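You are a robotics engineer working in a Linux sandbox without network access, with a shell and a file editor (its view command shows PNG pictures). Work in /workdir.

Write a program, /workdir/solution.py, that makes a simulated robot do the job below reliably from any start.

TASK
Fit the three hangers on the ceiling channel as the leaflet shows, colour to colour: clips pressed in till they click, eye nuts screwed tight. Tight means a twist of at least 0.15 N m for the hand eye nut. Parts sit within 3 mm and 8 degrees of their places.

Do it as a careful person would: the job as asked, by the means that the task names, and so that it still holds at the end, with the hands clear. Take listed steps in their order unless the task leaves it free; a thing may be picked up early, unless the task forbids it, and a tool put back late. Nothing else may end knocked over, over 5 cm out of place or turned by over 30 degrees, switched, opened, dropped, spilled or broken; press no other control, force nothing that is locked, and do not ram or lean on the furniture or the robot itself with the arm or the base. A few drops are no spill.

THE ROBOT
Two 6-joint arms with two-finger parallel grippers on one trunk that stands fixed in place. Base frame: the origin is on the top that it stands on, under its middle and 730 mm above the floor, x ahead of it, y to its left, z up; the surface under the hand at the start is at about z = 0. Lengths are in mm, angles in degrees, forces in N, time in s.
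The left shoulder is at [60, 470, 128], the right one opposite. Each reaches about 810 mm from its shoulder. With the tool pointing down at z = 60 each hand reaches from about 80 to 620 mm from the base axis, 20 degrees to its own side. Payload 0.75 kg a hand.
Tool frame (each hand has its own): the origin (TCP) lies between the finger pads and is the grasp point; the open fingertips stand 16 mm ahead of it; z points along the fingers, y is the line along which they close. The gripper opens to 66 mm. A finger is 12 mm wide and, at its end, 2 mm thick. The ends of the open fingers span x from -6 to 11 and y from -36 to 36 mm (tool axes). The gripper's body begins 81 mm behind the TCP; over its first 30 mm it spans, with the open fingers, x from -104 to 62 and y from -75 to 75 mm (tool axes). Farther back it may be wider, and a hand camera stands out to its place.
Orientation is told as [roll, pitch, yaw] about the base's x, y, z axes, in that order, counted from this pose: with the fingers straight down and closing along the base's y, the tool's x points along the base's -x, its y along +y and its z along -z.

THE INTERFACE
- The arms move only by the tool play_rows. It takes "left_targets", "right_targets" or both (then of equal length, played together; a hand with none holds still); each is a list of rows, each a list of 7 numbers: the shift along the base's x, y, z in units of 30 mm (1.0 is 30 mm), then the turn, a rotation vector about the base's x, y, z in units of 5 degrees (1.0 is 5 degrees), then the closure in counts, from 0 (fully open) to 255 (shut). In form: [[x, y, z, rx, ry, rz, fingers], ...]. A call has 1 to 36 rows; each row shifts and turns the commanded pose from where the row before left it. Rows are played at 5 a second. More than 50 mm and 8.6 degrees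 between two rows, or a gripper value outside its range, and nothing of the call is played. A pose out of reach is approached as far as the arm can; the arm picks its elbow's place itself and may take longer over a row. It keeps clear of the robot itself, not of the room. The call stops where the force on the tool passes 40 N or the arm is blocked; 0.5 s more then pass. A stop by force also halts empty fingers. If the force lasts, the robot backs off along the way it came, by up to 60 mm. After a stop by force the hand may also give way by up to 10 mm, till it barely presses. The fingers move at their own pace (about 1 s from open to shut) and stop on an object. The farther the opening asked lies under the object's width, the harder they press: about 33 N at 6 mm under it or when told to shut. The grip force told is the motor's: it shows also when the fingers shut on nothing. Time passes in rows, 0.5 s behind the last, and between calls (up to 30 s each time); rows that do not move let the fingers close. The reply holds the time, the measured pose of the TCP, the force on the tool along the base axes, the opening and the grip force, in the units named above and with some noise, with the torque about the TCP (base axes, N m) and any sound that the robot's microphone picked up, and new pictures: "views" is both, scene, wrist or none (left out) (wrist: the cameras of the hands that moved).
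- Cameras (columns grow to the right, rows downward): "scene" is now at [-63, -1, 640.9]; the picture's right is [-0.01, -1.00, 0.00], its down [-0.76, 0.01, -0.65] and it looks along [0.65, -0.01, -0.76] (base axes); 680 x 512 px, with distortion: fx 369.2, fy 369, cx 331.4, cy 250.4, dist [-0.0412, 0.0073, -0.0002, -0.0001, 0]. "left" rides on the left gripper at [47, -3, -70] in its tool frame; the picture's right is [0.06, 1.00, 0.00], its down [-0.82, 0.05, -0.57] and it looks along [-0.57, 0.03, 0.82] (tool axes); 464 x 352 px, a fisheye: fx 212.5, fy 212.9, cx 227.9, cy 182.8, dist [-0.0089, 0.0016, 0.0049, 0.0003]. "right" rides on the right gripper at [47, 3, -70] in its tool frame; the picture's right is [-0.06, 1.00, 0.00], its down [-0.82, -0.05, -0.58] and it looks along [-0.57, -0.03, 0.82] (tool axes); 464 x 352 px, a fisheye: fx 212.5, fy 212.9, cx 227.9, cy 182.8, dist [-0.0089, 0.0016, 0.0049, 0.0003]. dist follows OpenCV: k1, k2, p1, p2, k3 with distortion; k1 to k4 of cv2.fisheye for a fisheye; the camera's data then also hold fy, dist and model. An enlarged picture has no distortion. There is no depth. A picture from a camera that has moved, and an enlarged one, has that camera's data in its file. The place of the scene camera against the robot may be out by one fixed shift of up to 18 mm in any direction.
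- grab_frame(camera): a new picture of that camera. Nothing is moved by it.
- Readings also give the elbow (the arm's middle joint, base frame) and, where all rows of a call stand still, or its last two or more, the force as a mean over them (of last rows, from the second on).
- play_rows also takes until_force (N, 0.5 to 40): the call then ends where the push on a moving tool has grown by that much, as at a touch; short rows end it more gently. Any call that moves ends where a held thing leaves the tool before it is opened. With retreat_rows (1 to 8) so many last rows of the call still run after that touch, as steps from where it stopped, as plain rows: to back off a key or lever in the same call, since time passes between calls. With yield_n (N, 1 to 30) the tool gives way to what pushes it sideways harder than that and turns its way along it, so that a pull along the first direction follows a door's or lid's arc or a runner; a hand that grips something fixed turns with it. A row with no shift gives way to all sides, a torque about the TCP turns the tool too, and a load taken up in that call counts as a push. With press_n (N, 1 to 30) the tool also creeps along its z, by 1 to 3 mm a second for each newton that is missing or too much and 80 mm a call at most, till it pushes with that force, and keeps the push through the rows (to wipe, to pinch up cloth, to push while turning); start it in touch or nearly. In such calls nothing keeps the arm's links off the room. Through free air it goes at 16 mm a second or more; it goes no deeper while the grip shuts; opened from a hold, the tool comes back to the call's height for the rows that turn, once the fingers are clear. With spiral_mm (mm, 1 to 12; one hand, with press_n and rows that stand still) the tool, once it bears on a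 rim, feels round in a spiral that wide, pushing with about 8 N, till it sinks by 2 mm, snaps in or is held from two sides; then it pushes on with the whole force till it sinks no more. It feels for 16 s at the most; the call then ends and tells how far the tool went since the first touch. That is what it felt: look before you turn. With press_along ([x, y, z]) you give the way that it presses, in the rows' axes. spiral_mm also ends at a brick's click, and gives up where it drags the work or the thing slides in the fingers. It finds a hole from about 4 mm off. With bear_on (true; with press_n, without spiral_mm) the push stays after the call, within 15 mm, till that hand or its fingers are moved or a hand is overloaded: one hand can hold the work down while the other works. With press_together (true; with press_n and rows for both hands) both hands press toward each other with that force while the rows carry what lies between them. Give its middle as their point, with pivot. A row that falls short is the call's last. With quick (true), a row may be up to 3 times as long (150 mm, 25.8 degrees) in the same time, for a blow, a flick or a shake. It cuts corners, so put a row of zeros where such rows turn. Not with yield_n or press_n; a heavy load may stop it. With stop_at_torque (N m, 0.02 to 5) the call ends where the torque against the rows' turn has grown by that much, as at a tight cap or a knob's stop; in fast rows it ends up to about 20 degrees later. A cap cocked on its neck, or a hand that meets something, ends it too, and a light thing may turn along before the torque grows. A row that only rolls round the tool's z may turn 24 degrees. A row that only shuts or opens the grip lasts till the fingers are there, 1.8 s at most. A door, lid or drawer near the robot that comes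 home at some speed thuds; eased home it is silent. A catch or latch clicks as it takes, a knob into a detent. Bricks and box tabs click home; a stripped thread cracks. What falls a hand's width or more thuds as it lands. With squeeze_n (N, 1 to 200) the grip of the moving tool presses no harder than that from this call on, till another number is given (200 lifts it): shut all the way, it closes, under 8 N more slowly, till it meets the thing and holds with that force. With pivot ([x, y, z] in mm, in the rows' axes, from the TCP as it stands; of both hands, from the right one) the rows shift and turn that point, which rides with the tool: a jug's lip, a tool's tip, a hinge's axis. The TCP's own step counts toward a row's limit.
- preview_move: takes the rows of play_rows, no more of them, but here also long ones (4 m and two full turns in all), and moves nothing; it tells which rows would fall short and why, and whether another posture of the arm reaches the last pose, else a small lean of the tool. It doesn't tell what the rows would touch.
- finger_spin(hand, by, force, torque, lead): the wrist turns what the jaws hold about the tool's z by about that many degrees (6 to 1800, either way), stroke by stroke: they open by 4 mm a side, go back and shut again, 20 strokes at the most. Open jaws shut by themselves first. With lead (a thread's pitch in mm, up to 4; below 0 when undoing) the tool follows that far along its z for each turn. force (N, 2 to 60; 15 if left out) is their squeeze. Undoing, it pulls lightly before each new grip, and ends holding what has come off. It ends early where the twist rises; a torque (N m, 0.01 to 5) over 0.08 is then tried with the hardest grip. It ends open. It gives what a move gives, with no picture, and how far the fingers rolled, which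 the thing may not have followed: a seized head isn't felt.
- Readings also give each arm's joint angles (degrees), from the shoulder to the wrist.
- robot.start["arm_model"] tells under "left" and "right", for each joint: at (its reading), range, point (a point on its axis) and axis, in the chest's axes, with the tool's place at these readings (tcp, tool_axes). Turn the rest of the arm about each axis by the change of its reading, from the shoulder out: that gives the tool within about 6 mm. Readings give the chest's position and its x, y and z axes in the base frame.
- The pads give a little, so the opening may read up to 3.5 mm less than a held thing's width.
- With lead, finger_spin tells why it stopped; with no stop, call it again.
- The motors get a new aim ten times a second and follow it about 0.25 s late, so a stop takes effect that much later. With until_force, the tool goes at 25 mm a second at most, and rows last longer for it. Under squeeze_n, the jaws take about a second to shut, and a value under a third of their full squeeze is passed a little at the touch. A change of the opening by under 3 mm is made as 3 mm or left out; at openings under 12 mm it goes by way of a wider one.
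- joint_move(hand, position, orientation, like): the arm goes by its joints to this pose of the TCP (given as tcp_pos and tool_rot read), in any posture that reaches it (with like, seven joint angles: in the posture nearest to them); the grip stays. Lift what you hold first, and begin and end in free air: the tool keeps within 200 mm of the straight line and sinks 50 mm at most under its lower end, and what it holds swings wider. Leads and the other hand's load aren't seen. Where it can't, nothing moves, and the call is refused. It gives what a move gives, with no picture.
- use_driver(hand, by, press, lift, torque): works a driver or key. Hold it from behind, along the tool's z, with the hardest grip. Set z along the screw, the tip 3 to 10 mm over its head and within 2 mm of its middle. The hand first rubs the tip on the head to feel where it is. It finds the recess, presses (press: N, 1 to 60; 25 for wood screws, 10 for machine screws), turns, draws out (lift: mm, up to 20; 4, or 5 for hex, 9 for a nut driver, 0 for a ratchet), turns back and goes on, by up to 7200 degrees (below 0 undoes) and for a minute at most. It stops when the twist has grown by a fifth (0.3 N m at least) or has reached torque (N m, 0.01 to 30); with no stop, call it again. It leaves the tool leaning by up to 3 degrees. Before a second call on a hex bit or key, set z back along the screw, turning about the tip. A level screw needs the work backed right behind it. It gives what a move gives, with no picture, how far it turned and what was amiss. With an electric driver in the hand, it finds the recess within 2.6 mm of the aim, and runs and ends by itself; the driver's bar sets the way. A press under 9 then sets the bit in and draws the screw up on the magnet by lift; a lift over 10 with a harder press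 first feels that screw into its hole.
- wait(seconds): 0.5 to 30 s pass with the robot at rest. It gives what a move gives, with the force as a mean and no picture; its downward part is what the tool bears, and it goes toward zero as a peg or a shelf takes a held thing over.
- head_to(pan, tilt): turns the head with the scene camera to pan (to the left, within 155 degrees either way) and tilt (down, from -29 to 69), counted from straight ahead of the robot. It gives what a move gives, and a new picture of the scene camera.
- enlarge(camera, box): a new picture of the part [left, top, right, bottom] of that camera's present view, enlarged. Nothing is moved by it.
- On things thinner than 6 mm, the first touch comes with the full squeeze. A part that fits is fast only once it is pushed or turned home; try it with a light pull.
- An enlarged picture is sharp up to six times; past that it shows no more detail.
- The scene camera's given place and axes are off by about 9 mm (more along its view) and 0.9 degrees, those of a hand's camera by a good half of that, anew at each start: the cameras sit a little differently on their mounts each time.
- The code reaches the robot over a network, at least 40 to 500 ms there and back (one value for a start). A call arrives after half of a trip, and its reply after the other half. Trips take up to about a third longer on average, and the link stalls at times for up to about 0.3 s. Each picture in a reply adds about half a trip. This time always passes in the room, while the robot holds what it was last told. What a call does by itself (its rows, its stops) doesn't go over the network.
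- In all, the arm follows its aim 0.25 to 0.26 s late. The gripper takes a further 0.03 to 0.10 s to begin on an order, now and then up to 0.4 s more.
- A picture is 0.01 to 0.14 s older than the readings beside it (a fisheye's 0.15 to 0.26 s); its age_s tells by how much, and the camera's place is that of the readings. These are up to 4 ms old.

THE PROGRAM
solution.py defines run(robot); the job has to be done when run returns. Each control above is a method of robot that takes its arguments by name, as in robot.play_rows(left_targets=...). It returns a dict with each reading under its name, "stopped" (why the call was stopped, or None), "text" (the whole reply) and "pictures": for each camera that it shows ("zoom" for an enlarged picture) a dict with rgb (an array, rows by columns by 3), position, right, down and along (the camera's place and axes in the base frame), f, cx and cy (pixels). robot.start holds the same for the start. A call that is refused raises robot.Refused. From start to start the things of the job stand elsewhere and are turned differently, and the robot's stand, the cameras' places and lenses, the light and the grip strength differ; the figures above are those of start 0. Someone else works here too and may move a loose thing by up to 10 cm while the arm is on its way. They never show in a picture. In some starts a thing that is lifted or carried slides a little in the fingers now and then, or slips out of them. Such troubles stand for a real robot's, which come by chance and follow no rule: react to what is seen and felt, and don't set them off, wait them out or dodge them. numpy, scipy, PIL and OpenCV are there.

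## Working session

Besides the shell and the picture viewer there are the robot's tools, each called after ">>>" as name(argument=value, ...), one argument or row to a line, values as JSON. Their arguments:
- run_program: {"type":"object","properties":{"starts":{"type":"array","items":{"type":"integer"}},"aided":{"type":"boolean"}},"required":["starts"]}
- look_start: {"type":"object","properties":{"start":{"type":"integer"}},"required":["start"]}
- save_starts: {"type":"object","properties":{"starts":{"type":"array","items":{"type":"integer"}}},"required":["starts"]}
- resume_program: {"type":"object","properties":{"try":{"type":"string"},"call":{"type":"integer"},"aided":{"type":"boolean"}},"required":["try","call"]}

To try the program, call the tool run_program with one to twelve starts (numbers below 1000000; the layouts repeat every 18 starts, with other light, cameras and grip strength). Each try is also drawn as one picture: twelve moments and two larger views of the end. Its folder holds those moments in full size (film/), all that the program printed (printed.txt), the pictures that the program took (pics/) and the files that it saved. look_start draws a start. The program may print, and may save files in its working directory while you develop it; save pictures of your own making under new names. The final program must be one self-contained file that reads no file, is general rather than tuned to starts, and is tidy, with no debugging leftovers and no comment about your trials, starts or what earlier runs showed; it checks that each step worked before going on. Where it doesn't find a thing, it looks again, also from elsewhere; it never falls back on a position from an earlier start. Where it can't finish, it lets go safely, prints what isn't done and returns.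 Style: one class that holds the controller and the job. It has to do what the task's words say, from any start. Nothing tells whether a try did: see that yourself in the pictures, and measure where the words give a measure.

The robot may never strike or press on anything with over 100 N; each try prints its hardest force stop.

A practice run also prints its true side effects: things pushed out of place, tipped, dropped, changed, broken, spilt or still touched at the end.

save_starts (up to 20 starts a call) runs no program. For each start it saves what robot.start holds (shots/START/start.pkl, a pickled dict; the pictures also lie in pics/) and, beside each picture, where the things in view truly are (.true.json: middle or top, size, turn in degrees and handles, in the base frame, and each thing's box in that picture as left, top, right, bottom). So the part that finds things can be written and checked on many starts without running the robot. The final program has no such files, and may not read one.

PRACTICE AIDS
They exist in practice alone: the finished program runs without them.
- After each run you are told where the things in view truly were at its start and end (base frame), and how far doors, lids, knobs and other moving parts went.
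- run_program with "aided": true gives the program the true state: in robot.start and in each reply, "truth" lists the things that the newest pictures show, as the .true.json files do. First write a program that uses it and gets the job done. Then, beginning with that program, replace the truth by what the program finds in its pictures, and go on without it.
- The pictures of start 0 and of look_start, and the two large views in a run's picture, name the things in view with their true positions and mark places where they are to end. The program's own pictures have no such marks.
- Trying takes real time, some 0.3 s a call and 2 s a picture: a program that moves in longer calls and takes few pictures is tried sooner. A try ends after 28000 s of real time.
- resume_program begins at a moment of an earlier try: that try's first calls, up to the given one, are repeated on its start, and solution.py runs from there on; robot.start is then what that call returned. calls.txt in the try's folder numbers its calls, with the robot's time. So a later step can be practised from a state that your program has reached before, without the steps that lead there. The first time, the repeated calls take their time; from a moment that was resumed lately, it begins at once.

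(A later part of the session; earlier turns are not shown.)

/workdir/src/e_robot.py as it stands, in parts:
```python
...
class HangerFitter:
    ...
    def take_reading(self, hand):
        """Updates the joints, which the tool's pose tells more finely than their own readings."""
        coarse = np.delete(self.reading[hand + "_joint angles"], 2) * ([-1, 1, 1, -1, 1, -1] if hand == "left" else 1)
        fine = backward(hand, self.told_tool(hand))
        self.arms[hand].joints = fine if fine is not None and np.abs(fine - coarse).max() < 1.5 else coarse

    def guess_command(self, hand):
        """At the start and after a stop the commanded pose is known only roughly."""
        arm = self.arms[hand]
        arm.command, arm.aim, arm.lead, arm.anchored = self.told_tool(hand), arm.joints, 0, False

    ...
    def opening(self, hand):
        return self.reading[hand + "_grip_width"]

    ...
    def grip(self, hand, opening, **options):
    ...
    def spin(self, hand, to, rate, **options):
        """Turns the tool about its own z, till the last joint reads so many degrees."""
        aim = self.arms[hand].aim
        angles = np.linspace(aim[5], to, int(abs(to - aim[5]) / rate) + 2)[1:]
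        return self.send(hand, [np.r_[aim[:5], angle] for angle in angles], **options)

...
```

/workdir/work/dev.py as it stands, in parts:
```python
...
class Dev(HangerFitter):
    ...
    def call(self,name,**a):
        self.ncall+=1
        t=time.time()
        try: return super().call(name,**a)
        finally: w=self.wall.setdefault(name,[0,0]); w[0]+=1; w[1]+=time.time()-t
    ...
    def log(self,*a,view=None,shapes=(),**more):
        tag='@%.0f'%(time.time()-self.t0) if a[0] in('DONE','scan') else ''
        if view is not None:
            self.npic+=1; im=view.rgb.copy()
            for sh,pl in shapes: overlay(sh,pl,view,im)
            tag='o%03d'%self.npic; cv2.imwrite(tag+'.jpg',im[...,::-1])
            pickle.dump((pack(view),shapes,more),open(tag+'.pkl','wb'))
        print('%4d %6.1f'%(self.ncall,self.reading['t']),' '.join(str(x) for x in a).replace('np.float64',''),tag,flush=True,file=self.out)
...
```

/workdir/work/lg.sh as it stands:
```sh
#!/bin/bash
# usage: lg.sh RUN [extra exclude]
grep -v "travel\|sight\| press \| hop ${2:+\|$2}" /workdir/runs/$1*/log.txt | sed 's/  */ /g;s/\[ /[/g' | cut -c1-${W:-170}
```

```bash
cd /workdir; grep -h "WALL\|undo" runs/029*/log.txt | cut -c1-420
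```

```text
 557 1305.0 undo -6:-0.02 -12:-0.16 -18:-0.36 -24:-0.28 -30:-0.07 -36:-0.05 -42:-0.05 -48:-0.06 -54:-0.06 -60:-0.05 -66:-0.07 -72:-0.07 -78:-0.08 -84:-0.04 -90:-0.06 -84:0.07 -78:0.10 -72:0.07 -66:0.14 -60:0.18 -54:0.20 -48:0.23 -42:0.28 -36:0.20 -30:0.25 -24:0.28 -18:0.35 -12:0.36 -6:0.41 0:0.51 
 828 1926.8 undo -6:0.00 -12:-0.04 -18:-0.40 -24:-0.19 -30:-0.07 -36:-0.13 -42:-0.18 -48:-0.07 -54:-0.05 -60:-0.09 -66:-0.10 -72:-0.05 -78:-0.07 -84:-0.07 -90:-0.05 -84:0.04 -78:0.05 -72:0.07 -66:0.09 -60:0.07 -54:0.12 -48:0.09 -42:0.24 -36:0.10 -30:0.28 -24:0.25 -18:0.34 -12:0.65 -6:0.05 0:0.57 
1009 2327.5 undo -6:-0.07 -12:-0.20 -18:-0.51 -24:-0.18 -30:-0.35 -36:-0.46 -42:-0.61 -48:-0.34 -54:-0.06 -60:-0.08 -66:-0.06 -72:-0.03 -78:-0.05 -84:-0.08 -90:-0.05 -84:0.09 -78:0.10 -72:0.08 -66:0.05 -60:0.08 -54:0.08 -48:0.06 -42:0.07 -36:0.05 -30:0.05 -24:0.21 -18:0.14 -12:0.34 -6:0.63 0:0.65 
1015 2341.9 WALL 3450 cpu 183 {'joint_move': (5, 5), 'play_rows': (825, 3001), 'head_to': (1, 2), 'enlarge': (127, 182), 'grab_frame': (57, 68)} 
 555 1048.9 undo -6:0.21 -12:-0.15 -18:-0.38 -24:-0.37 -30:-0.40 -36:-0.37 -42:-0.09 -48:-0.41 -54:-0.06 -60:-0.09 -66:-0.06 -72:-0.05 -78:-0.10 -84:-0.05 -90:-0.08 -84:0.06 -78:0.04 -72:0.15 -66:0.08 -60:0.31 -54:0.26 -48:0.36 -42:0.45 -36:0.44 -30:0.60 -24:0.60 -18:0.63 -12:0.57 -6:0.55 0:0.55 
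 741 1391.0 undo -6:0.01 -12:-0.06 -18:-0.15 -24:-0.49 -30:-0.27 -36:-0.16 -42:-0.23 -48:-0.13 -54:-0.04 -60:-0.06 -66:-0.09 -72:-0.02 -78:-0.08 -84:-0.03 -90:-0.07 -84:0.04 -78:0.02 -72:0.07 -66:0.06 -60:0.05 -54:0.09 -48:0.12 -42:0.07 -36:0.09 -30:0.30 -24:0.27 -18:0.07 -12:0.04 -6:0.10 0:0.05 
1026 1924.7 undo -6:-0.10 -12:-0.20 -18:-0.11 -24:-0.06 -30:-0.06 -36:-0.17 -42:-0.06 -48:-0.04 -54:-0.03 -60:-0.04 -66:-0.06 -72:-0.07 -78:-0.04 -84:-0.01 -90:-0.08 -84:0.04 -78:0.07 -72:0.05 -66:0.02 -60:0.05 -54:0.05 -48:0.04 -42:0.09 -36:0.08 -30:0.18 -24:0.28 -18:0.32 -12:0.17 -6:0.13 0:0.18 
1032 1935.5 WALL 2983 cpu 165 {'joint_move': (6, 4), 'play_rows': (855, 2640), 'head_to': (1, 2), 'enlarge': (111, 112), 'grab_frame': (59, 48)} 
 473  892.8 undo -6:-0.02 -12:-0.06 -18:-0.35 -24:-0.21 -30:-0.30 -36:-0.08 -42:-0.22 -48:-0.13 -54:-0.09 -60:-0.06 -66:-0.05 -72:-0.06 -78:-0.09 -84:-0.06 -90:-0.06 -84:0.07 -78:0.05 -72:0.06 -66:0.05 -60:0.05 -54:0.07 -48:0.05 -42:0.09 -36:0.08 -30:0.04 -24:0.46 -18:0.34 -12:0.48 -6:0.71 0:0.74 
 686 1306.5 undo -6:-0.06 -12:-0.12 -18:-0.61 -24:-0.60 -30:-0.70 -36:-0.70 -42:-0.59 -48:-0.48 -54:-0.33 -60:-0.23 -66:-0.15 -72:-0.01 -78:-0.04 -84:-0.06 -90:-0.05 -84:0.06 -78:0.00 -72:0.05 -66:0.04 -60:0.06 -54:0.05 -48:0.02 -42:0.06 -36:0.04 -30:0.09 -24:0.13 -18:0.08 -12:0.12 -6:0.13 0:0.21 
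 859 1616.0 undo -6:0.06 -12:-0.02 -18:-0.29 -24:-0.09 -30:-0.08 -36:-0.11 -42:-0.07 -48:-0.05 -54:-0.08 -60:-0.07 -66:-0.08 -72:-0.04 -78:-0.04 -84:-0.11 -90:-0.07 -84:0.06 -78:0.04 -72:0.09 -66:0.02 -60:0.11 -54:0.04 -48:0.16 -42:0.06 -36:0.03 -30:0.20 -24:0.17 -18:0.25 -12:0.67 -6:0.38 0:0.43 
 865 1627.8 WALL 2556 cpu 107 {'joint_move': (5, 3), 'play_rows': (731, 2304), 'head_to': (1, 2), 'enlarge': (78, 83), 'grab_frame': (50, 46)} 
 630 1178.7 undo -6:-0.02 -12:-0.10 -18:-0.55 -24:-0.63 -30:-0.61 -36:-0.73 -42:-0.59 -48:-0.63 -54:-0.74 -60:-0.74 -66:-0.81 -72:-0.72 -78:-0.97 -84:-0.89 -90:-0.91 -84:0.07 -78:0.02 -72:0.10 -66:0.05 -60:0.06 -54:0.12 -48:0.05 -42:0.32 -36:0.22 -30:0.37 -24:0.07 -18:0.44 -12:0.34 -6:0.46 0:0.60 
 781 1435.2 undo -6:0.01 -12:-0.44 -18:-0.39 -24:-0.43 -30:-0.11 -36:-0.06 -42:-0.09 -48:-0.05 -54:-0.05 -60:-0.06 -66:-0.12 -72:-0.04 -78:-0.08 -84:-0.06 -90:-0.06 -84:0.06 -78:0.04 -72:0.02 -66:0.09 -60:0.08 -54:0.05 -48:0.31 -42:0.05 -36:0.03 -30:0.34 -24:0.40 -18:0.47 -12:0.47 -6:0.42 0:0.47 
 976 1761.8 undo -6:0.25 -12:-0.24 -18:-0.46 -24:-0.33 -30:-0.39 -36:-0.07 -42:-0.05 -48:-0.04 -54:-0.03 -60:-0.04 -66:-0.04 -72:-0.04 -78:-0.03 -84:-0.03 -90:-0.02 -84:0.03 -78:0.04 -72:0.05 -66:0.09 -60:0.07 -54:0.06 -48:0.05 -42:0.19 -36:0.22 -30:0.19 -24:0.18 -18:0.08 -12:0.07 -6:0.27 0:0.06 
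 982 1772.5 WALL 2736 cpu 161 {'joint_move': (9, 8), 'play_rows': (810, 2418), 'head_to': (1, 2), 'enlarge': (104, 91), 'grab_frame': (58, 43)} 
```

```bash
cd /workdir; for s in 3 4 5 6; do echo start $s; awk '$3=="twist"{printf "%s%s:%s(%s) ", (n++?"":"["$1"] "), $4,$5,$6} $3=="STOPPED"&&/torque/{printf "STOP "} $3=="tight"{print "["$1"]"; n=0}' runs/029_start$s/log.txt; done
```

```text
start 3
[463] 165:0.04(5.2) 165:0.05(5.2) 164:0.06(5.2) 164:0.06(5.2) 164:0.01(5.2) 164:0.07(5.0) 164:0.02(5.0) STOP 44:-0.04(5.2) 49:0.44(5.5) 55:0.37(5.7) 61:0.48(5.9) 67:0.4(5.7) 74:0.45(5.7) 80:0.42(5.7) 85:0.47(5.9) 92:0.54(6.1) [527]
[735] 164:0.04(5.0) 164:0.08(5.0) 164:0.06(5.2) 164:0.06(5.0) 164:0.06(5.0) 164:0.04(4.8) 164:0.05(5.0) STOP 63:-0.03(4.8) 68:0.13(5.0) 74:0.16(4.8) 79:0.69(5.7) [798]
[916] 164:0.01(5.0) 164:0.05(5.2) 165:0.04(5.2) 164:0.05(5.2) 165:0.0(5.0) 165:0.07(5.2) 165:0.07(5.0) STOP 37:-0.03(5.2) 42:0.32(5.2) 48:0.37(5.5) 53:0.44(5.5) 60:0.34(5.5) 66:0.45(5.7) 72:0.35(5.5) 77:0.61(5.9) [979]
start 4
[455] 164:0.04(5.1) 164:0.01(5.1) 164:0.07(5.1) 164:0.08(5.1) 164:0.06(5.1) 165:0.02(5.1) 164:0.01(5.1) STOP 30:-0.05(5.4) 34:0.37(5.4) 41:0.41(5.4) 47:0.08(5.1) 53:0.04(5.1) 59:0.09(5.1) 65:0.15(5.1) 71:0.19(5.1) 77:0.22(5.1) 83:0.39(5.4) 89:0.35(5.4) 95:0.34(5.4) 101:0.4(5.8) 107:0.39(6.1) 113:0.47(7.1) [525]
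[647] 164:0.05(5.1) 164:0.08(5.1) 165:0.05(5.1) 164:0.06(5.1) 164:0.05(5.1) 164:0.07(5.1) 164:0.05(4.8) STOP 33:-0.23(5.1) 38:0.36(5.4) 44:0.46(5.8) 50:0.38(5.4) 55:0.42(5.8) 62:0.52(6.8) [711]
[934] 164:0.03(5.1) 165:0.07(5.1) 165:0.05(5.1) 165:0.05(5.1) 165:0.04(5.1) 164:0.06(5.1) 164:0.09(5.1) STOP 31:-0.26(5.1) 35:0.24(5.1) 41:0.3(5.4) 47:0.38(5.4) 53:0.42(5.4) 60:0.53(6.8) [996]
start 5
[384] 164:0.08(5.2) 164:0.08(5.2) 164:0.06(5.2) 164:0.06(5.2) 164:0.04(5.2) 164:0.06(5.2) 164:0.06(5.2) STOP 46:-0.11(4.8) 51:0.06(4.8) 57:0.06(4.8) 62:0.54(5.2) [443]
[593] 164:0.08(5.2) 164:0.05(5.2) 164:0.08(5.2) 164:0.04(5.2) 164:0.05(5.2) 164:0.05(5.2) 164:0.04(4.8) STOP 41:-0.12(4.8) 46:0.29(5.2) 52:0.3(5.2) 58:0.29(5.2) 63:0.5(5.2) 69:0.47(5.2) 76:0.53(5.2) [656]
[763] 164:0.01(4.8) 165:0.09(5.2) 164:0.04(5.2) 164:0.03(5.2) 164:0.04(5.2) 164:0.07(5.2) 164:0.04(5.2) STOP 34:-0.35(5.2) 38:0.33(5.2) 44:0.4(5.5) 50:0.44(5.5) 56:0.28(5.2) 62:0.45(5.5) 68:0.44(5.9) 74:0.33(5.5) 81:0.4(5.5) 86:0.41(5.5) 92:0.63(5.9) [829]
start 6
[536] 164:0.07(4.6) 165:0.05(5.1) 164:0.09(5.0) 164:0.04(5.0) 164:0.03(5.0) 165:0.03(5.1) 165:0.07(5.0) STOP 122:-0.01(4.6) 126:0.5(5.0) 132:0.47(5.2) 138:0.5(5.2) 144:0.57(5.1) [600]
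[684] 164:0.05(5.2) 164:0.08(5.2) 165:0.01(5.2) 165:0.05(5.1) 164:0.04(5.2) 164:0.04(5.2) 165:0.05(5.2) STOP 37:-0.19(5.2) 42:0.08(5.1) 48:0.08(5.1) 54:0.14(5.2) 60:0.48(5.8) 66:0.22(5.4) 72:0.17(5.2) 78:0.53(6.0) [751]
[883] 164:0.04(5.0) 164:0.05(5.1) 165:0.02(5.2) 164:0.06(5.1) 164:0.04(5.1) 165:0.04(5.0) 164:0.06(5.1) STOP 29:-0.23(5.1) 34:0.22(5.1) 40:0.41(5.4) 46:0.07(5.1) 52:0.39(5.2) 58:0.41(5.4) 64:0.43(5.5) 70:0.51(6.5) [946]
```

```bash
cd /workdir; awk '$1>=553 && $1<=556 || $1>=512 && $1<=524' runs/029_start4/log.txt | sed 's/  */ /g' | cut -c1-150;  awk '$1>=505 && $1<=513' runs/029_start4/log.txt | sed 's/  */ /g' | cut -c1-150
cat >> work/dev.py <<'E'
def bare(robot):
    s=Dev.__new__(Dev); s.robot=robot; s.reading=robot.start; s.heard=''; s.arms={}; s.parts=[]
    for h in HANDS:
        s.arms[h]=Record(closure=255 if robot.start[h+'_grasp_force']>3 else 0,errors=np.zeros(21),sightings=[],held=None); s.take_reading(h); s.guess_command(h)
    return s
E
cat > solution.py <<'E'
import sys; sys.path.insert(0,'/workdir/work')
from dev import *
def run(robot):
    s=bare(robot); h='right'; arm=s.arms[h]; total=0
    for stroke in range(4):
        out=[]; a0=arm.joints[5]
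        while arm.joints[5]<158:
            r=s.spin(h,arm.aim[5]+6,3); out.append('%d:%.2f(%.1f)%s'%(total+arm.joints[5]-a0,r[h+'_moment'][2],s.opening(h),r.get('heard') or ''))
            if s.opening(h)>10: break
        total+=arm.joints[5]-a0
        s.log(*out,r[h+'_tcp_pos'],r[h+'_force'])
        if s.opening(h)>10: break
        s.grip(h,46); s.spin(h,arm.joints[5]-180,20); s.grip(h,0)
    out=[]
    for k in range(25):
        r=s.spin(h,arm.aim[5]-6,3); out.append('%d:%.2f(%.1f)%s'%(-6*k-6,r[h+'_moment'][2],s.opening(h),r.get('heard') or ''))
    s.log(*out)
E
```

```text
 512 994.1 twist 34 0.37 5.4 [-1.55 -0.49 68.07] [-0.4, -1.8, -0.6] 
 513 995.4 twist 41 0.41 5.4 [-1.94 -0.29 67.97] [-0.5, -1.3, -0.7] 
 514 996.7 twist 47 0.08 5.1 [-1.24 0.01 68.17] [0.3, 0.7, 0.2] 
 515 998.0 twist 53 0.04 5.1 [-1.23 0.11 68.27] [-0.7, 0.8, 0.4] 
 516 999.2 twist 59 0.09 5.1 [-1.43 0.31 68.18] [-0.4, 0.8, 0.1] 
 517 1000.5 twist 65 0.15 5.1 [-1.63 0.41 68.18] [0.1, -0.6, -0.7] 
 518 1001.7 twist 71 0.19 5.1 [-1.63 0.52 67.98] [0.6, 1.3, -0.6] 
 519 1003.0 twist 77 0.22 5.1 [-2.41 1.02 67.98] [0.8, 0.4, -0.8] 
 520 1004.5 twist 83 0.39 5.4 [-2.31 1.12 67.98] [-0.2, 1.0, 0.7] 
 521 1005.7 twist 89 0.35 5.4 [-2.21 1.42 67.99] [1.2, 2.0, -0.4] 
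 522 1007.0 twist 95 0.34 5.4 [-2.3 1.53 67.99] [1.0, 2.1, 0.4] 
 523 1008.3 twist 101 0.4 5.8 [-2.6 1.63 68.09] [0.5, 1.5, -0.6] 
 524 1009.5 twist 107 0.39 6.1 [-2.99 1.83 68.3 ] [1.2, 2.9, 0.1] 
 555 1048.9 undo -6:0.21 -12:-0.15 -18:-0.38 -24:-0.37 -30:-0.40 -36:-0.37 -42:-0.09 -48:-0.41 -54:-0.06 -60:-0.09 -66:-0.06 -72:-0.05 -78:-0.10 -84:-
 507 987.8 hop [-0.75 0. -0.66 -0.32 0.45 -0.2 ] [0.5, 0.0, 1.4] 
 510 991.3 press 3 [ 267.38 -112.37 133.53] [-0.9, -2.1, 0.1] 
 511 993.1 STOPPED stopped in row 6 (right hand): the torque grew by the amount asked; the commanded pose is now the measured one [-0.2, 0.8, 0.1] [-0
 511 993.1 twist 30 -0.05 5.4 [-1.25 -0.5 67.97] [-0.2, 0.8, 0.1] 
 512 994.1 twist 34 0.37 5.4 [-1.55 -0.49 68.07] [-0.4, -1.8, -0.6] 
 513 995.4 twist 41 0.41 5.4 [-1.94 -0.29 67.97] [-0.5, -1.3, -0.7] 
```

>>> resume_program(
  try="029_start4",
  call=511,
)

```text
start 4: the program ran to its end; ended at 1048 s after 43 calls; force stops 1, the hardest at 44 N; side effects: hg eye green is still touched; picture: runs/030_start4/film.png
truly, at the start (base frame, mm): rubber damper middle [478.0, -9.0, 28.0], turned -70.0 degrees; rubber damper middle [354.0, -169.0, 28.0], turned -40.0 degrees; rubber damper middle [409.0, 48.0, 28.0], turned 105.0 degrees; hanger clip middle [162.0, 211.0, 21.0], turned 134.0 degrees; hand eye nut middle [179.0, -276.0, 16.0], turned -93.0 degrees; hanger clip middle [368.0, 310.0, 36.0], turned 115.0 degrees; hand eye nut middle [322.0, -403.0, 22.0], turned -166.0 degrees; hanger clip middle [486.0, 205.0, 36.0], turned -87.0 degrees; hand eye nut middle [469.0, -318.0, 22.0], turned 61.0 degrees; orange work t-shirt middle [542.0, 449.0, 44.0], its own corners (two of the hem, then the upper outer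 ends) [[550.0, 355.0, 4.0], [523.0, 459.0, 2.0], [671.0, 368.0, 12.0], [483.0, 380.0, 1.0]], the middle of its top edge [574.0, 559.0, 4.0], 12% lying open; ceiling channel middle [278.0, -93.0, 24.0], turned -90.0 degrees; hanger kit board middle [348.0, -93.0, 14.0], turned -90.0 degrees
truly, at the end (base frame, mm): rubber damper middle [279.0, 17.0, 52.0], turned 7.0 degrees; rubber damper middle [278.0, -93.0, 52.0], turned -21.0 degrees; rubber damper middle [278.0, -203.0, 52.0], turned 105.0 degrees; hanger clip middle [279.0, 17.0, 46.0], turned -90.0 degrees; hand eye nut middle [280.0, -92.0, 105.0], turned -109.0 degrees; hanger clip middle [279.0, -93.0, 46.0], turned -90.0 degrees; hand eye nut middle [322.0, -404.0, 22.0], turned -166.0 degrees; hanger clip middle [279.0, -203.0, 46.0], turned 90.0 degrees; hand eye nut middle [469.0, -318.0, 22.0], turned 62.0 degrees; ceiling channel middle [278.0, -93.0, 24.0], turned -90.0 degrees; hanger kit board middle [348.0, -93.0, 14.0], turned -90.0 degrees; hanger leaflet middle [620.0, -93.0, 133.0], turned -90.0 degrees; orange work t-shirt middle [542.0, 449.0, 44.0], its own corners (two of the hem, then the upper outer ends) [[550.0, 355.0, 4.0], [523.0, 459.0, 2.0], [671.0, 368.0, 12.0], [483.0, 380.0, 1.0]], the middle of its top edge [574.0, 559.0, 4.0], 12% lying open
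```

```bash
cd /workdir; cat runs/030*/log.txt
```

```text
  18 1015.8 4:0.32(5.4) 10:0.39(5.4) 17:0.07(5.1) 23:0.11(5.1) 28:0.09(5.1) 35:0.08(5.1) 40:0.14(5.1) 46:0.27(5.1) 52:0.25(5.4) 58:0.37(5.4) 65:0.40(5.4) 71:0.45(5.8) 77:0.41(5.8) 83:0.42(6.8) 88:0.42(6.8) 95:0.49(8.2) 100:0.59(9.2) 106:0.69(10.5) [271.4, -89.8, 134.7] [0.4, 1.9, 0.5] 
  43 1047.4 -6:0.31(8.8) -12:0.26(7.1) -18:0.20(5.8) -24:0.13(5.1) -30:-0.15(5.1) -36:-0.12(5.4) -42:-0.09(5.1) -48:-0.06(5.1) -54:-0.31(5.4) -60:-0.21(5.1) -66:-0.19(5.1) -72:-0.09(5.1) -78:-0.08(5.1) -84:-0.02(5.1) -90:-0.09(5.1) -96:-0.09(5.1) -102:-0.09(5.1) -108:-0.05(5.1) -114:-0.05(5.1) -120:-0.06(5.1) -126:-0.04(5.1) -132:-0.08(5.1) -138:0.00(5.1) -144:-0.08(5.1) -150:-0.07(5.1) 
```

```bash
cd /workdir; cat > solution.py <<'E'
import sys; sys.path.insert(0,'/workdir/work')
from dev import *
def run(robot):
    s=bare(robot); h='right'; arm=s.arms[h]; off=0
    def step(d,out):
        r=s.spin(h,arm.aim[5]+d,3); out.append('%d:%.2f(%.1f)%s'%(off+arm.joints[5],r[h+'_moment'][2],s.opening(h),r.get('heard') or '')); return r[h+'_moment'][2]
    for k in range(5):
        out=[]
        while s.opening(h)<8 and arm.joints[5]<160: step(6,out)
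        s.log('fwd',*out); out=[]
        for j in range(6 if k<2 else 10): step(-6,out)
        s.log('back',*out)
        if arm.joints[5]>90:
            s.grip(h,46); s.spin(h,arm.joints[5]-180,20); s.grip(h,0); off+=180
    s.spin(h,arm.aim[5]-90,10); s.log(off+arm.joints[5],s.opening(h))
    for tq in (0.2,0.3,0.5):
        r=s.call('finger_spin',hand=h,by=360,force=40,torque=tq,lead=1); s.log(r['text'][:500].replace('\n',' | '),off+arm.joints[5])
E
```

```text
(no output)
```

>>> resume_program(
  try="029_start4",
  call=511,
)

```text
start 4: the program ran to its end; ended at 1152 s after 100 calls; force stops 0; side effects: hg eye green is still touched; picture: runs/031_start4/film.png
truly, at the start (base frame, mm): rubber damper middle [478.0, -9.0, 28.0], turned -70.0 degrees; rubber damper middle [354.0, -169.0, 28.0], turned -40.0 degrees; rubber damper middle [409.0, 48.0, 28.0], turned 105.0 degrees; hanger clip middle [162.0, 211.0, 21.0], turned 134.0 degrees; hand eye nut middle [179.0, -276.0, 16.0], turned -93.0 degrees; hanger clip middle [368.0, 310.0, 36.0], turned 115.0 degrees; hand eye nut middle [322.0, -403.0, 22.0], turned -166.0 degrees; hanger clip middle [486.0, 205.0, 36.0], turned -87.0 degrees; hand eye nut middle [469.0, -318.0, 22.0], turned 61.0 degrees; orange work t-shirt middle [542.0, 449.0, 44.0], its own corners (two of the hem, then the upper outer ends) [[550.0, 355.0, 4.0], [523.0, 459.0, 2.0], [671.0, 368.0, 12.0], [483.0, 380.0, 1.0]], the middle of its top edge [574.0, 559.0, 4.0], 12% lying open; ceiling channel middle [278.0, -93.0, 24.0], turned -90.0 degrees; hanger kit board middle [348.0, -93.0, 14.0], turned -90.0 degrees
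truly, at the end (base frame, mm): rubber damper middle [274.0, 16.0, 55.0], turned 7.0 degrees; rubber damper middle [274.0, -94.0, 55.0], turned -22.0 degrees; rubber damper middle [273.0, -204.0, 55.0], turned 104.0 degrees; hanger clip middle [275.0, 16.0, 49.0], turned -90.0 degrees; hand eye nut middle [268.0, -94.0, 107.0], turned 143.0 degrees; hanger clip middle [275.0, -94.0, 49.0], turned -90.0 degrees; hand eye nut middle [322.0, -404.0, 22.0], turned -166.0 degrees; hanger clip middle [275.0, -204.0, 49.0], turned 90.0 degrees; hand eye nut middle [469.0, -318.0, 22.0], turned 62.0 degrees; ceiling channel middle [278.0, -94.0, 27.0], turned -90.0 degrees; hanger kit board middle [348.0, -93.0, 14.0], turned -90.0 degrees; hanger leaflet middle [620.0, -93.0, 133.0], turned -90.0 degrees; orange work t-shirt middle [542.0, 449.0, 44.0], its own corners (two of the hem, then the upper outer ends) [[550.0, 355.0, 4.0], [523.0, 459.0, 2.0], [671.0, 368.0, 12.0], [483.0, 380.0, 1.0]], the middle of its top edge [574.0, 559.0, 4.0], 12% lying open
```

```bash
cd /workdir; cat runs/031*/log.txt
```

```text
  16 1013.1 fwd 34:0.32(5.4) 40:0.35(5.4) 46:0.45(5.4) 53:0.07(5.1) 58:0.07(5.1) 65:0.14(5.1) 71:0.23(5.1) 77:0.29(5.1) 83:0.24(5.4) 88:0.40(5.8) 95:0.34(5.8) 101:0.42(5.8) 106:0.51(6.5) 112:0.45(6.1) 118:0.54(7.1) 124:0.58(8.2) 
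  22 1020.7 back 120:0.32(6.8) 114:0.08(5.4) 108:-0.09(5.1) 103:-0.40(5.4) 96:-0.04(5.1) 90:-0.06(5.1) 
  29 1031.9 fwd 94:0.35(5.1) 99:0.44(5.8) 105:0.62(6.8) 110:0.80(8.2) 
  35 1039.5 back 106:0.28(6.5) 101:0.14(5.4) 96:-0.26(5.1) 90:-0.47(5.8) 84:-0.57(6.8) 78:-0.51(7.5) 
  42 1048.5 fwd 83:-0.26(5.4) 88:0.18(5.1) 93:0.44(5.4) 99:0.44(6.1) 105:0.53(6.5) 110:0.67(7.1) 116:0.85(8.2) 
  52 1061.2 back 112:0.32(6.5) 106:0.17(5.1) 101:-0.33(5.1) 96:-0.44(5.8) 90:-0.54(6.5) 84:-0.57(7.5) 78:-0.60(7.8) 72:-0.64(7.8) 66:-0.50(7.8) 60:-0.45(6.5) 
  76 1091.5 fwd 64:-0.11(5.1) 70:0.29(5.1) 76:0.48(5.8) 82:0.44(5.4) 87:0.45(5.8) 93:0.60(6.5) 99:0.60(6.5) 105:0.09(5.1) 111:0.23(4.8) 118:0.32(5.1) 123:0.51(5.4) 129:0.32(5.1) 135:0.31(5.4) 141:0.47(5.4) 147:0.50(5.4) 153:0.63(5.8) 159:0.72(6.5) 165:0.72(6.5) 171:0.47(5.8) 177:0.71(6.1) 183:0.68(6.1) 189:0.77(6.5) 195:0.76(6.8) 201:0.86(8.5) 
  86 1104.1 back 196:0.49(6.8) 191:0.22(5.1) 186:-0.08(4.8) 179:-0.17(4.8) 175:-0.68(5.4) 169:-0.82(7.1) 162:-0.58(9.5) 156:-0.71(10.5) 150:-0.68(11.9) 144:-0.66(13.3) 
  86 1104.1 fwd 
  96 1117.0 back 138:-0.60(14.3) 132:-0.63(14.6) 126:-0.59(13.3) 119:-0.20(5.4) 113:-0.22(5.8) 107:-0.33(6.5) 102:-0.41(6.8) 95:-0.30(6.8) 89:-0.08(5.8) 84:-0.26(5.8) 
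  97 1119.6 5.281809371599195 5.1 
  98 1147.7 t: 1147.7 | left_tcp_pos: [277.5, 557.5, 280.3] | left_tool_rot: [0.2, -0.1, 1.4] | left_force: [-0.3, -0.4, -0.9] | left_mean force: [0.21, -0.11, -0.02] | left_moment: [0.0, 0.04, -0.01] | left_grip_width: 50.0 | left_grasp_force: 0.0 | left_joint angles: [-21.8, -22.9, 0.0, 102.8, -0.2, 99.9, -20.5] | left_elbow: [3.0, 446.9, 428.0] | right_tcp_pos: [281.6, -98.3, 139.0] | right_tool_rot: [1.6, 1.1, -174.3] | right_force: [1.3, 0.9, 1.4] | right_mean force: [0.96, 1.35, 0.77] | right_moment: [0.0, 0.0, 0.02] | right_grip_ 54.7215399460644 
  99 1149.8 t: 1149.8 | left_tcp_pos: [277.5, 557.5, 280.3] | left_tool_rot: [0.2, -0.1, 1.4] | left_force: [-0.7, -0.1, -0.2] | left_mean force: [-0.02, 0.04, 0.07] | left_moment: [-0.01, -0.04, 0.01] | left_grip_width: 50.0 | left_grasp_force: 0.0 | left_joint angles: [-21.8, -22.9, 0.0, 102.8, -0.2, 99.9, -20.5] | left_elbow: [3.0, 446.9, 428.0] | right_tcp_pos: [282.0, -98.3, 139.0] | right_tool_rot: [1.7, 1.2, -174.3] | right_force: [1.7, 0.7, 0.0] | right_mean force: [2.0, 1.25, 1.04] | right_moment: [-0.01, 0.01, 0.01] | right_gr 54.7689964103628 
 100 1152.0 t: 1152.0 | left_tcp_pos: [277.5, 557.5, 280.3] | left_tool_rot: [0.2, -0.1, 1.4] | left_force: [-0.1, -0.3, 0.4] | left_mean force: [-0.06, -0.11, 0.08] | left_moment: [-0.01, 0.0, 0.02] | left_grip_width: 50.0 | left_grasp_force: 0.0 | left_joint angles: [-21.8, -22.9, 0.0, 102.8, -0.2, 99.9, -20.5] | left_elbow: [3.0, 446.9, 428.0] | right_tcp_pos: [282.2, -98.6, 138.8] | right_tool_rot: [1.7, 1.2, -174.3] | right_force: [1.0, 1.2, 0.4] | right_mean force: [1.98, 1.03, 0.71] | right_moment: [0.0, 0.01, -0.02] | right_grip 54.72836276673753 
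```

```bash
cd /workdir; for s in 3 4; do echo start $s; work/lg.sh 029_start$s "twist\|undo\|torque grew\|tight\|height\|attempt\|scan" | awk '/DONE damper/{n++} n>=3' | sed 's/^ *//' | awk '{$2=""; print}' | cut -c1-140; done
```

```text
start 3
334  DONE damper red @974
342  plan nut green stage 1 right 8.8 8.0 [63. 5. 131. 16. 15. 161.] [22. 35. 97. 71. 82. -133.] [338. -121. 15.]
347  inspect nut [-0.22 -0.23 -0.64] tilt 96.4 fit 0.59 edges 0.72 o029
347  plan nut green stage 1 right 9.3 7.5 [63. 5. 130. 14. 16. 163.] [107. 18. 136. -91. 63. 152.] [114. -86. 0.]
355  closed 4.6 33.1 [-0.42 -1.2 -1.82 -0.71 0.22 -0.2 ]
360  grip nut [-1.25 1.03 -0.09 -0.3 -1.42 0.69] 0.70 o030
365  set down [1.06 0.05 -0.29 -0.19 -0.26 -0.1 ]
367  plan nut green stage 0 right 0.7 4.4 [77. 11. 107. 3. 61. 138.] [65. 37. 51. 4. 91. -160.] [254. 24. 65.]
372  inspect nut [1.64 0.82 2.1 ] tilt 0.2 fit 0.61 edges 0.67 o031
372  plan nut green stage 0 right 2.3 3.8 [77. 11. 107. 3. 62. 145.] [65. 37. 51. 4. 91. -160.] [254. 24. 65.]
379  closed 5.0 33.4 [0.31 -0.12 0.65 -0.02 0.07 0.14]
384  grip nut [0.36 -0.09 -0.26 -0.15 -9.32 -0.11] 0.68 o032
384  SETBACK nut green the nut sits askew in the fingers
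392  set down [-4.22 -6.93 2.56 -1.83 1.1 -0.17]
403  plan nut blue stage 0 right 0.9 3.3 [55. 37. 61. 3. 81. 25.] [58. 16. 87. 4. 77. -160.] [254. -86. 64.]
408  inspect nut [0.54 0.17 -0.44] tilt 0.4 fit 0.62 edges 0.63 o033
408  plan nut blue stage 0 right 1.8 3.1 [55. 37. 62. 3. 80. 25.] [58. 16. 87. 4. 77. -160.] [254. -86. 64.]
415  closed 5.0 33.0 [-0.55 -0.83 -1.05 -0.23 0.23 -0.07]
420  grip nut [0.24 0.18 -1.28 0.02 -9.45 0.01] 0.73 o034
420  SETBACK nut blue the nut sits askew in the fingers
428  set down [-4.43 -6.06 2.28 -1.66 1.17 -0.04]
439  plan nut red stage 0 right 0.9 3.1 [53. 31. 71. 3. 77. 23.] [50. -1. 109. 3. 71. -160.] [254. -195. 65.]
444  inspect nut [0.23 -0.01 -0.15] tilt 0.2 fit 0.66 edges 0.70 o035
444  plan nut red stage 0 right 1.6 3.1 [53. 31. 72. 3. 76. 23.] [50. -1. 109. 3. 71. -160.] [254. -195. 65.]
452  closed 5.2 33.0 [0.55 1.04 0.63 0.34 0.14 -0.04]
457  grip nut [-1.22 1.98 -0.87 -1.7 -0.32 -0. ] 0.68 o036
458  hanger 2 [-0.47 -1.74 1.55 0. 0.07 -0.19] 0.72 o037
561  DONE nut red @1829
561  plan nut green stage 1 right 3.1 5.6 [15. 29. 93. 19. 88. 22.] [55. 39. 87. -49. 91. 133.] [394. -226. 15.]
567  inspect nut [-0.54 0.02 0.49] tilt 97.1 fit 0.56 edges 0.58 o038
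567  plan nut green stage 1 right 4.5 5.8 [15. 29. 93. 19. 89. 22.] [4. 31. 103. 57. 85. -140.] [366. -261. 15.]
574  closed 12.4 32.7 [1.62 -0.28 -1.14 0.02 -0.25 -0.19]
576  SETBACK nut green the fingers did not close on the nut as they should
584  plan nut blue stage 1 right 3.0 5.2 [15. 29. 93. 19. 88. 23.] [4. 31. 103. 57. 85. -140.] [366. -261. 15.]
589  inspect nut [-0.18 0.04 0.06] tilt 96.9 fit 0.59 edges 0.62 o039
589  plan nut blue stage 1 right 4.4 5.2 [15. 29. 93. 19. 88. 22.] [4. 31. 103. 58. 85. -140.] [366. -261. 15.]
596  closed 12.4 33.0 [0.21 0.33 -0.36 -0.32 -0.17 0.16]
598  SETBACK nut blue the fingers did not close on the nut as they should
606  plan nut green stage 1 right 5.8 5.3 [15. 30. 92. 17. 90. 20.] [4. 30. 105. 59. 84. -139.] [366. -261. 15.]
611  inspect nut [-0.23 0.19 0.14] tilt 96.9 fit 0.57 edges 0.63 o040
611  plan nut green stage 1 right 7.9 5.2 [15. 30. 92. 17. 90. 20.] [4. 30. 104. 58. 84. -139.] [366. -261. 15.]
618  closed 4.4 33.0 [-0.06 0.36 -0.5 -0.33 -0.09 0.3 ]
623  grip nut [-0.16 0.73 2.18 -0.23 0.17 0.44] 0.73 o041
630  set down [-3.42 -0.82 -2.86 0.11 1.12 -0.41]
632  plan nut green stage 0 right 1.1 2.9 [30. 11. 105. 4. 65. -0.] [65. 38. 51. 4. 91. -160.] [254. 24. 65.]
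637  inspect nut [2.64 0.73 3.52] tilt 0.4 fit 0.63 edges 0.71 o042
637  plan nut green stage 0 right 2.1 3.3 [30. 10. 105. 4. 64. 4.] [65. 37. 51. 4. 91. -160.] [254. 24. 65.]
644  closed 5.0 33.3 [0.05 -0.5 0.46 -0.2 -0.08 0.14]
649  grip nut [-0.46 0.17 1.45 -0.21 -9.57 -0.03] 0.67 o043
649  SETBACK nut green the nut sits askew in the fingers
658  set down [-4.46 -7.63 1.42 -2.11 1.23 -0.07]
669  plan nut blue stage 0 right 0.9 3.3 [55. 37. 61. 3. 81. 24.] [58. 16. 87. 4. 77. -160.] [254. -86. 64.]
674  inspect nut [0.44 0.12 -0.37] tilt 0.3 fit 0.62 edges 0.64 o044
674  plan nut blue stage 0 right 1.8 3.1 [55. 37. 61. 3. 81. 25.] [58. 16. 87. 4. 77. -160.] [254. -86. 64.]
684  closed 5.0 33.6 [-0.16 -1.18 -0.95 -0.07 0.14 -0.04]
689  grip nut [0.41 -0.13 -1.49 0.16 -9.61 -0.01] 0.77 o045
689  SETBACK nut blue the nut sits askew in the fingers
697  set down [-4.63 -6.2 2.11 -1.75 1.19 0.09]
708  plan nut green stage 0 right 0.9 3.5 [53. 31. 72. 3. 77. 23.] [65. 38. 51. 4. 91. -160.] [254. 24. 65.]
713  inspect nut [-0.23 0.15 0.46] tilt 0.4 fit 0.63 edges 0.66 o046
713  plan nut green stage 0 right 1.6 3.0 [53. 31. 72. 3. 76. 23.] [65. 38. 51. 4. 91. -160.] [254. 24. 65.]
721  closed 5.2 33.0 [-0.26 0.49 0.98 0.29 0.16 0.02]
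726  grip nut [-1.07 1.16 -0.45 -0.87 0.11 0. ] 0.61 o047
727  hanger 2 [0.55 -1.71 1.21 -0.01 -0.02 -0.32] 0.75 o048
832  DONE nut green @2761
832  plan nut blue stage 1 right 2.0 3.7 [19. 24. 103. 3. 88. -2.] [55. 37. 90. -50. 90. 132.] [394. -226. 15.]
838  inspect nut [-0.67 1.84 -1.1 ] tilt 97.1 fit 0.52 edges 0.55 o049
838  plan nut blue stage 1 right 3.2 3.6 [19. 24. 103. 2. 87. -2.] [15. 29. 105. 63. 81. -136.] [338. -191. 15.]
845  closed 4.4 33.4 [-0.4 0.32 0.28 0.04 0.04 -0.09]
849  grip nut [0.4 0.51 1.53 -0.14 0.07 0.27] 0.78 o050
854  set down [-2.9 -0.69 -2.63 -0.18 0.8 -0.1 ]
856  plan nut blue stage 0 right 1.1 2.8 [41. 14. 100. 4. 66. 11.] [58. 16. 87. 4. 77. -160.] [254. -86. 64.]
861  inspect nut [2.78 0.07 3.37] tilt 0.3 fit 0.64 edges 0.70 o051
861  plan nut blue stage 0 right 1.6 2.9 [40. 14. 100. 4. 66. 10.] [58. 16. 87. 4. 77. -160.] [254. -86. 64.]
868  closed 4.8 32.7 [-0.23 0.12 0.08 -0. 0.08 -0.33]
873  grip nut [-0.2 0.41 0.21 -0.43 -9.36 -0.11] 0.80 o052
873  SETBACK nut blue the nut sits askew in the fingers
881  set down [-4.23 -7.51 2.48 -1.78 1.23 -0.28]
892  plan nut blue stage 0 right 0.9 3.3 [52. 31. 72. 3. 76. 23.] [58. 16. 87. 4. 77. -160.] [254. -86. 64.]
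897  inspect nut [0.22 0.05 0.04] tilt 0.2 fit 0.66 edges 0.69 o053
897  plan nut blue stage 0 right 1.6 3.0 [52. 31. 72. 3. 76. 23.] [58. 16. 87. 4. 77. -160.] [254. -86. 64.]
905  closed 5.0 33.1 [-0.59 0.61 -0.42 0.24 0.27 0.35]
910  grip nut [0.08 1.4 -1.02 -1.06 0.27 0.08] 0.64 o054
911  hanger 2 [-0.37 -2.11 1.27 -0.02 -0.12 -0.2 ] 0.68 o055
1013  DONE nut blue @3445
1015  WALL 3450 cpu 183 {'joint_move': (5, 5), 'play_rows': (825, 3001), 'head_to': (1, 2), 'enlarge': (127, 182), 'grab_frame': (57, 68)}
start 4
369  DONE damper red @892
377  plan nut green stage 1 right 7.0 9.8 [96. -0. 151. -53. 53. -36.] [20. 35. 98. 63. 86. -135.] [353. -180. 15.]
383  inspect nut [-0.17 0.23 0.51] tilt 110.3 fit 0.40 edges 0.48 o032
383  plan nut green stage 1 right 8.4 7.8 [97. 0. 151. -54. 54. -35.] [110. 25. 123. -67. 78. 148.] [129. -145. 0.]
388  STOPPED stopped in row 10 (right hand): the force on the tool passed its limit at 44 N (the readings are from after the stop); the comm
388  SETBACK nut green stopped in row 10 (right hand): the force on the tool passed its limit at 44 N (the readings are from after the stop)
398  plan nut blue stage 1 right 7.0 9.2 [96. -0. 151. -53. 53. -36.] [20. 35. 98. 63. 86. -135.] [353. -180. 15.]
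404  inspect nut [-0.34 0.37 0.81] tilt 110.2 fit 0.41 edges 0.49 o033
404  plan nut blue stage 1 right 8.4 7.4 [97. 0. 151. -54. 54. -35.] [113. 21. 130. -66. 78. 152.] [129. -180. 0.]
414  closed 4.4 32.1 [0.56 -0.21 -8.17 -0.03 0.78 -0.58]
419  grip nut [1.03 0.25 -6.64 -0. -3.85 -0. ] 0.69 o034
424  set down [1.57 -2.83 0.25 -0.53 -0.32 0.03]
426  plan nut blue stage 0 right 1.2 4.0 [76. 1. 122. -0. 58. -14.] [60. 17. 86. -0. 77. -160.] [269. -110. 66.]
431  inspect nut [0.46 -0.28 0.4 ] tilt 0.6 fit 0.59 edges 0.62 o035
431  plan nut blue stage 0 right 2.9 3.0 [75. 0. 122. 1. 57. -5.] [60. 17. 86. -0. 77. -160.] [269. -110. 66.]
441  closed 5.1 31.9 [0.04 -0.48 -0.3 -0.07 -0.13 -0.31]
445  grip nut [0.47 -0.25 -0.85 0.53 0.31 0.13] 0.64 o036
446  hanger 2 [-0.86 -1.78 -0.23 0.21 0.04 -0.21] 0.73 o037
559  DONE nut blue @1535
559  plan nut red stage 1 right 1.8 2.7 [36. 6. 132. -35. 60. -46.] [49. 30. 104. -36. 99. 151.] [325. -355. 15.]
566  inspect nut [-0.93 0.64 -0.07] tilt 96.7 fit 0.56 edges 0.62 o038
566  plan nut red stage 1 right 4.9 5.0 [34. 4. 132. -32. 59. -49.] [-7. 26. 118. 51. 90. -150.] [325. -355. 15.]
573  closed 4.4 31.7 [-0.01 0.38 0.75 0.07 -0.03 0.41]
577  grip nut [-0.4 0.4 0.06 -0.08 0.12 0.19] 0.76 o039
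582  set down [-0.7 -0.09 0.47 0.17 0.24 -0.29]
584  plan nut red stage 0 right 1.2 2.8 [26. -3. 123. 0. 60. -4.] [51. 0. 108. 0. 71. -160.] [269. -220. 65.]
589  inspect nut [-0.56 -0.49 2.14] tilt 0.4 fit 0.66 edges 0.71 o040
589  plan nut red stage 0 right 2.2 2.9 [26. -4. 123. 0. 60. 0.] [51. 0. 108. 0. 71. -160.] [269. -220. 65.]
598  closed 5.1 32.5 [0.51 0.36 0.5 0.2 0.17 0.29]
603  grip nut [-0.83 0.62 1.23 -0.37 -10.5 0.03] 0.72 o041
603  SETBACK nut red the nut sits askew in the fingers
612  set down [-5.97 -6.93 3.22 -1.55 1.59 -0.39]
623  plan nut green stage 0 right 0.8 3.5 [42. 13. 102. -1. 64. 45.] [66. 39. 50. 0. 91. -160.] [269. -1. 67.]
628  inspect nut [-0.37 0.39 0.91] tilt 1.0 fit 0.61 edges 0.65 o042
628  plan nut green stage 0 right 1.8 3.4 [42. 12. 102. -1. 64. 43.] [66. 39. 50. 0. 91. -160.] [269. -1. 67.]
635  closed 5.1 31.6 [-0.26 -0.71 -0.6 -0.24 -0.01 -0.11]
640  grip nut [0.4 -0.27 -1.1 0.11 0.61 -0. ] 0.57 o043
641  hanger 2 [-0.57 -1.11 -1.01 0.15 0.04 -0.31] 0.66 o044
745  DONE nut green @2127
745  plan nut red stage 1 right 5.0 5.8 [17. 34. 88. 28. 89. -143.] [16. 27. 102. 57. 76. 51.] [381. -215. 15.]
745  plan nut red stage 2 right 4.3 5.9 [21. 23. 97. -0. 60. 49.] [32. 15. 109. -0. 55. 60.] [346. -266. 27.]
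751  inspect nut [-0.23 0.49 0.32] tilt 97.0 fit 0.62 edges 0.72 o045
751  plan nut red stage 1 right 4.7 5.2 [17. 35. 88. 28. 89. -143.] [16. 28. 101. 56. 77. 51.] [381. -215. 15.]
751  plan nut red stage 2 right 5.1 5.4 [21. 23. 97. 0. 60. 49.] [32. 15. 109. 0. 55. 60.] [346. -266. 27.]
760  closed 4.4 32.2 [0.44 0.48 -0.8 0.04 0.09 0.22]
764  grip nut [-0.07 0.21 -0.56 0. -0.16 0.08] 0.78 o046
768  set down [-1.96 -1.57 0.17 -0.24 0.45 -0.19]
770  plan nut red stage 1 right 4.6 4.7 [16. 36. 89. 31. 92. -145.] [21. 12. 127. 75. 46. 55.] [353. -215. 15.]
776  inspect nut [-1.26 0.58 0.82] tilt 96.6 fit 0.50 edges 0.55 o047
776  plan nut red stage 1 right 5.9 6.0 [17. 36. 89. 31. 92. -145.] [18. 27. 102. 52. 72. 54.] [381. -215. 15.]
786  closed 4.4 32.0 [-0.38 -0.04 -2.68 -0.21 -0.11 0.68]
791  grip nut [-0.15 0.23 0.28 -0.32 -0.29 0.34] 0.88 o048
796  set down [-2.21 -0.95 -1.44 -0.14 0.53 -0.14]
798  plan nut red stage 0 right 0.6 3.4 [40. 18. 94. 0. 68. 10.] [51. 0. 108. 0. 71. -160.] [269. -220. 65.]
803  inspect nut [-0.93 0.12 3.52] tilt 0.2 fit 0.67 edges 0.72 o049
803  plan nut red stage 0 right 1.7 2.9 [40. 18. 95. 0. 68. 11.] [51. 0. 108. 0. 71. -160.] [269. -220. 65.]
810  closed 4.8 32.0 [-0.36 -0.12 -1.04 -0.08 0.3 -0.1 ]
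815  grip nut [0.48 0.34 0.4 -0.44 -9.85 -0.07] 0.74 o050
815  SETBACK nut red the nut sits askew in the fingers
824  set down [-5.01 -7.88 3.52 -1.71 1.44 -0.4 ]
835  plan nut red stage 0 right 0.8 3.1 [42. 13. 102. -0. 65. 44.] [51. 0. 108. 0. 71. -160.] [269. -220. 65.]
840  inspect nut [-0.48 0.23 0.83] tilt 0.8 fit 0.61 edges 0.65 o051
840  plan nut red stage 0 right 1.8 3.0 [42. 13. 102. -1. 64. 42.] [51. 0. 108. 0. 71. -160.] [269. -220. 65.]
848  closed 5.1 31.7 [1.05 0.09 -0.18 -0.21 -0.24 0.16]
853  grip nut [-0.73 0.03 -0.02 -0.13 -10.48 -0.07] 0.71 o052
853  SETBACK nut red the nut sits askew in the fingers
863  set down [-5.47 -7.07 2.47 -1.81 1.47 -0.17]
874  plan nut red stage 0 right 0.8 3.1 [42. 13. 102. -1. 64. 45.] [51. 0. 108. 0. 71. -160.] [269. -220. 65.]
879  inspect nut [-0.07 0.27 0.63] tilt 0.4 fit 0.62 edges 0.67 o053
879  plan nut red stage 0 right 1.8 3.0 [42. 13. 102. -0. 65. 42.] [51. 0. 108. 0. 71. -160.] [269. -220. 65.]
886  closed 5.1 31.7 [-0.15 0.26 0.01 0.09 0.02 -0.32]
891  grip nut [-0. 0.5 -1.08 -0.32 -9.99 -0.1 ] 0.71 o054
891  SETBACK nut red the nut sits askew in the fingers
900  set down [-6.3 -5.74 3.75 -1.61 1.28 -0.07]
911  plan nut red stage 0 right 0.8 3.1 [42. 13. 102. -1. 64. 45.] [51. 0. 108. 0. 71. -160.] [269. -220. 65.]
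916  inspect nut [-0.25 0.27 0.69] tilt 0.8 fit 0.62 edges 0.66 o055
916  plan nut red stage 0 right 1.8 3.0 [43. 13. 102. -1. 64. 43.] [51. 0. 108. 0. 71. -160.] [269. -220. 65.]
923  closed 5.1 32.5 [0.88 1.07 0.47 0.15 -0.15 0.06]
928  grip nut [0.02 1.41 -1.38 -1.25 0.38 0. ] 0.57 o056
929  hanger 2 [-0.47 -1.13 0.87 0.03 -0.19 -0.4 ] 0.65 o057
1030  DONE nut red @2979
1032  WALL 2983 cpu 165 {'joint_move': (6, 4), 'play_rows': (855, 2640), 'head_to': (1, 2), 'enlarge': (111, 112), 'grab_frame': (59, 48)}
```

```bash
cd /workdir; awk '$1>=383 && $1<=414' runs/029_start4/log.txt | sed 's/  */ /g' | cut -c1-150 | grep -v scan; python3 - <<'E'
import cv2,numpy as np
fs=['029_start4/o032','029_start4/o034','029_start3/o038','029_start3/o040','029_start3/o041','029_start3/o032']
ims=[cv2.resize(cv2.imread(f'/workdir/runs/{f}.jpg'),(464,464)) for f in fs]
cv2.imwrite('/workdir/work/a.png',np.vstack([np.hstack(ims[:3]),np.hstack(ims[3:])]))
E
```

```text
 383 731.7 inspect nut [-0.17 0.23 0.51] tilt 110.3 fit 0.40 edges 0.48 o032
 383 731.7 plan nut green stage 1 right 8.4 7.8 [ 97. 0. 151. -54. 54. -35.] [110. 25. 123. -67. 78. 148.] [ 129. -145. 0.] 
 388 741.7 STOPPED stopped in row 10 (right hand): the force on the tool passed its limit at 44 N (the readings are from after the stop); the commande
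 388 741.7 SETBACK nut green stopped in row 10 (right hand): the force on the tool passed its limit at 44 N (the readings are from after the stop); th
 390 744.6 travel right 1 5.6 [18 18] [-13.61 -24.51 104.13 0.05 100.01 -13.64] 
 398 754.3 plan nut blue stage 1 right 7.0 9.2 [ 96. -0. 151. -53. 53. -36.] [ 20. 35. 98. 63. 86. -135.] [ 353. -180. 15.] 
 400 769.8 travel right 1 5.1 [18 18] [103.91 -6.66 147.81 -43.91 63.2 -41.51] 
 403 779.6 sight right [ 0.15 -0.68 -0.12 0.07 0.03 0.09] [ 0.1 -0.56 -0.1 0.07 0.02 0.08] 
 404 779.6 inspect nut [-0.34 0.37 0.81] tilt 110.2 fit 0.41 edges 0.49 o033
 404 779.6 plan nut blue stage 1 right 8.4 7.4 [ 97. 0. 151. -54. 54. -35.] [113. 21. 130. -66. 78. 152.] [ 129. -180. 0.] 
 409 789.3 hop [-1.24 -1.14 -8.09 -0.9 1.68 0.43] [-14.8, -8.7, 34.9] 
 410 792.0 hop [ 3.54 -0.11 3.75 1.15 -0.51 -1.74] [-0.3, 0.5, 1.0] 
 411 794.7 hop [ 1.76 0.2 1.33 -0.06 0.38 -0.18] [-0.5, 0.9, 0.9] 
 412 797.3 hop [ 0.66 -0.11 0.62 0.04 0.77 -0.51] [-0.7, 0.7, -0.1] 
 414 799.7 closed 4.4 32.1 [ 0.56 -0.21 -8.17 -0.03 0.78 -0.58] 
```

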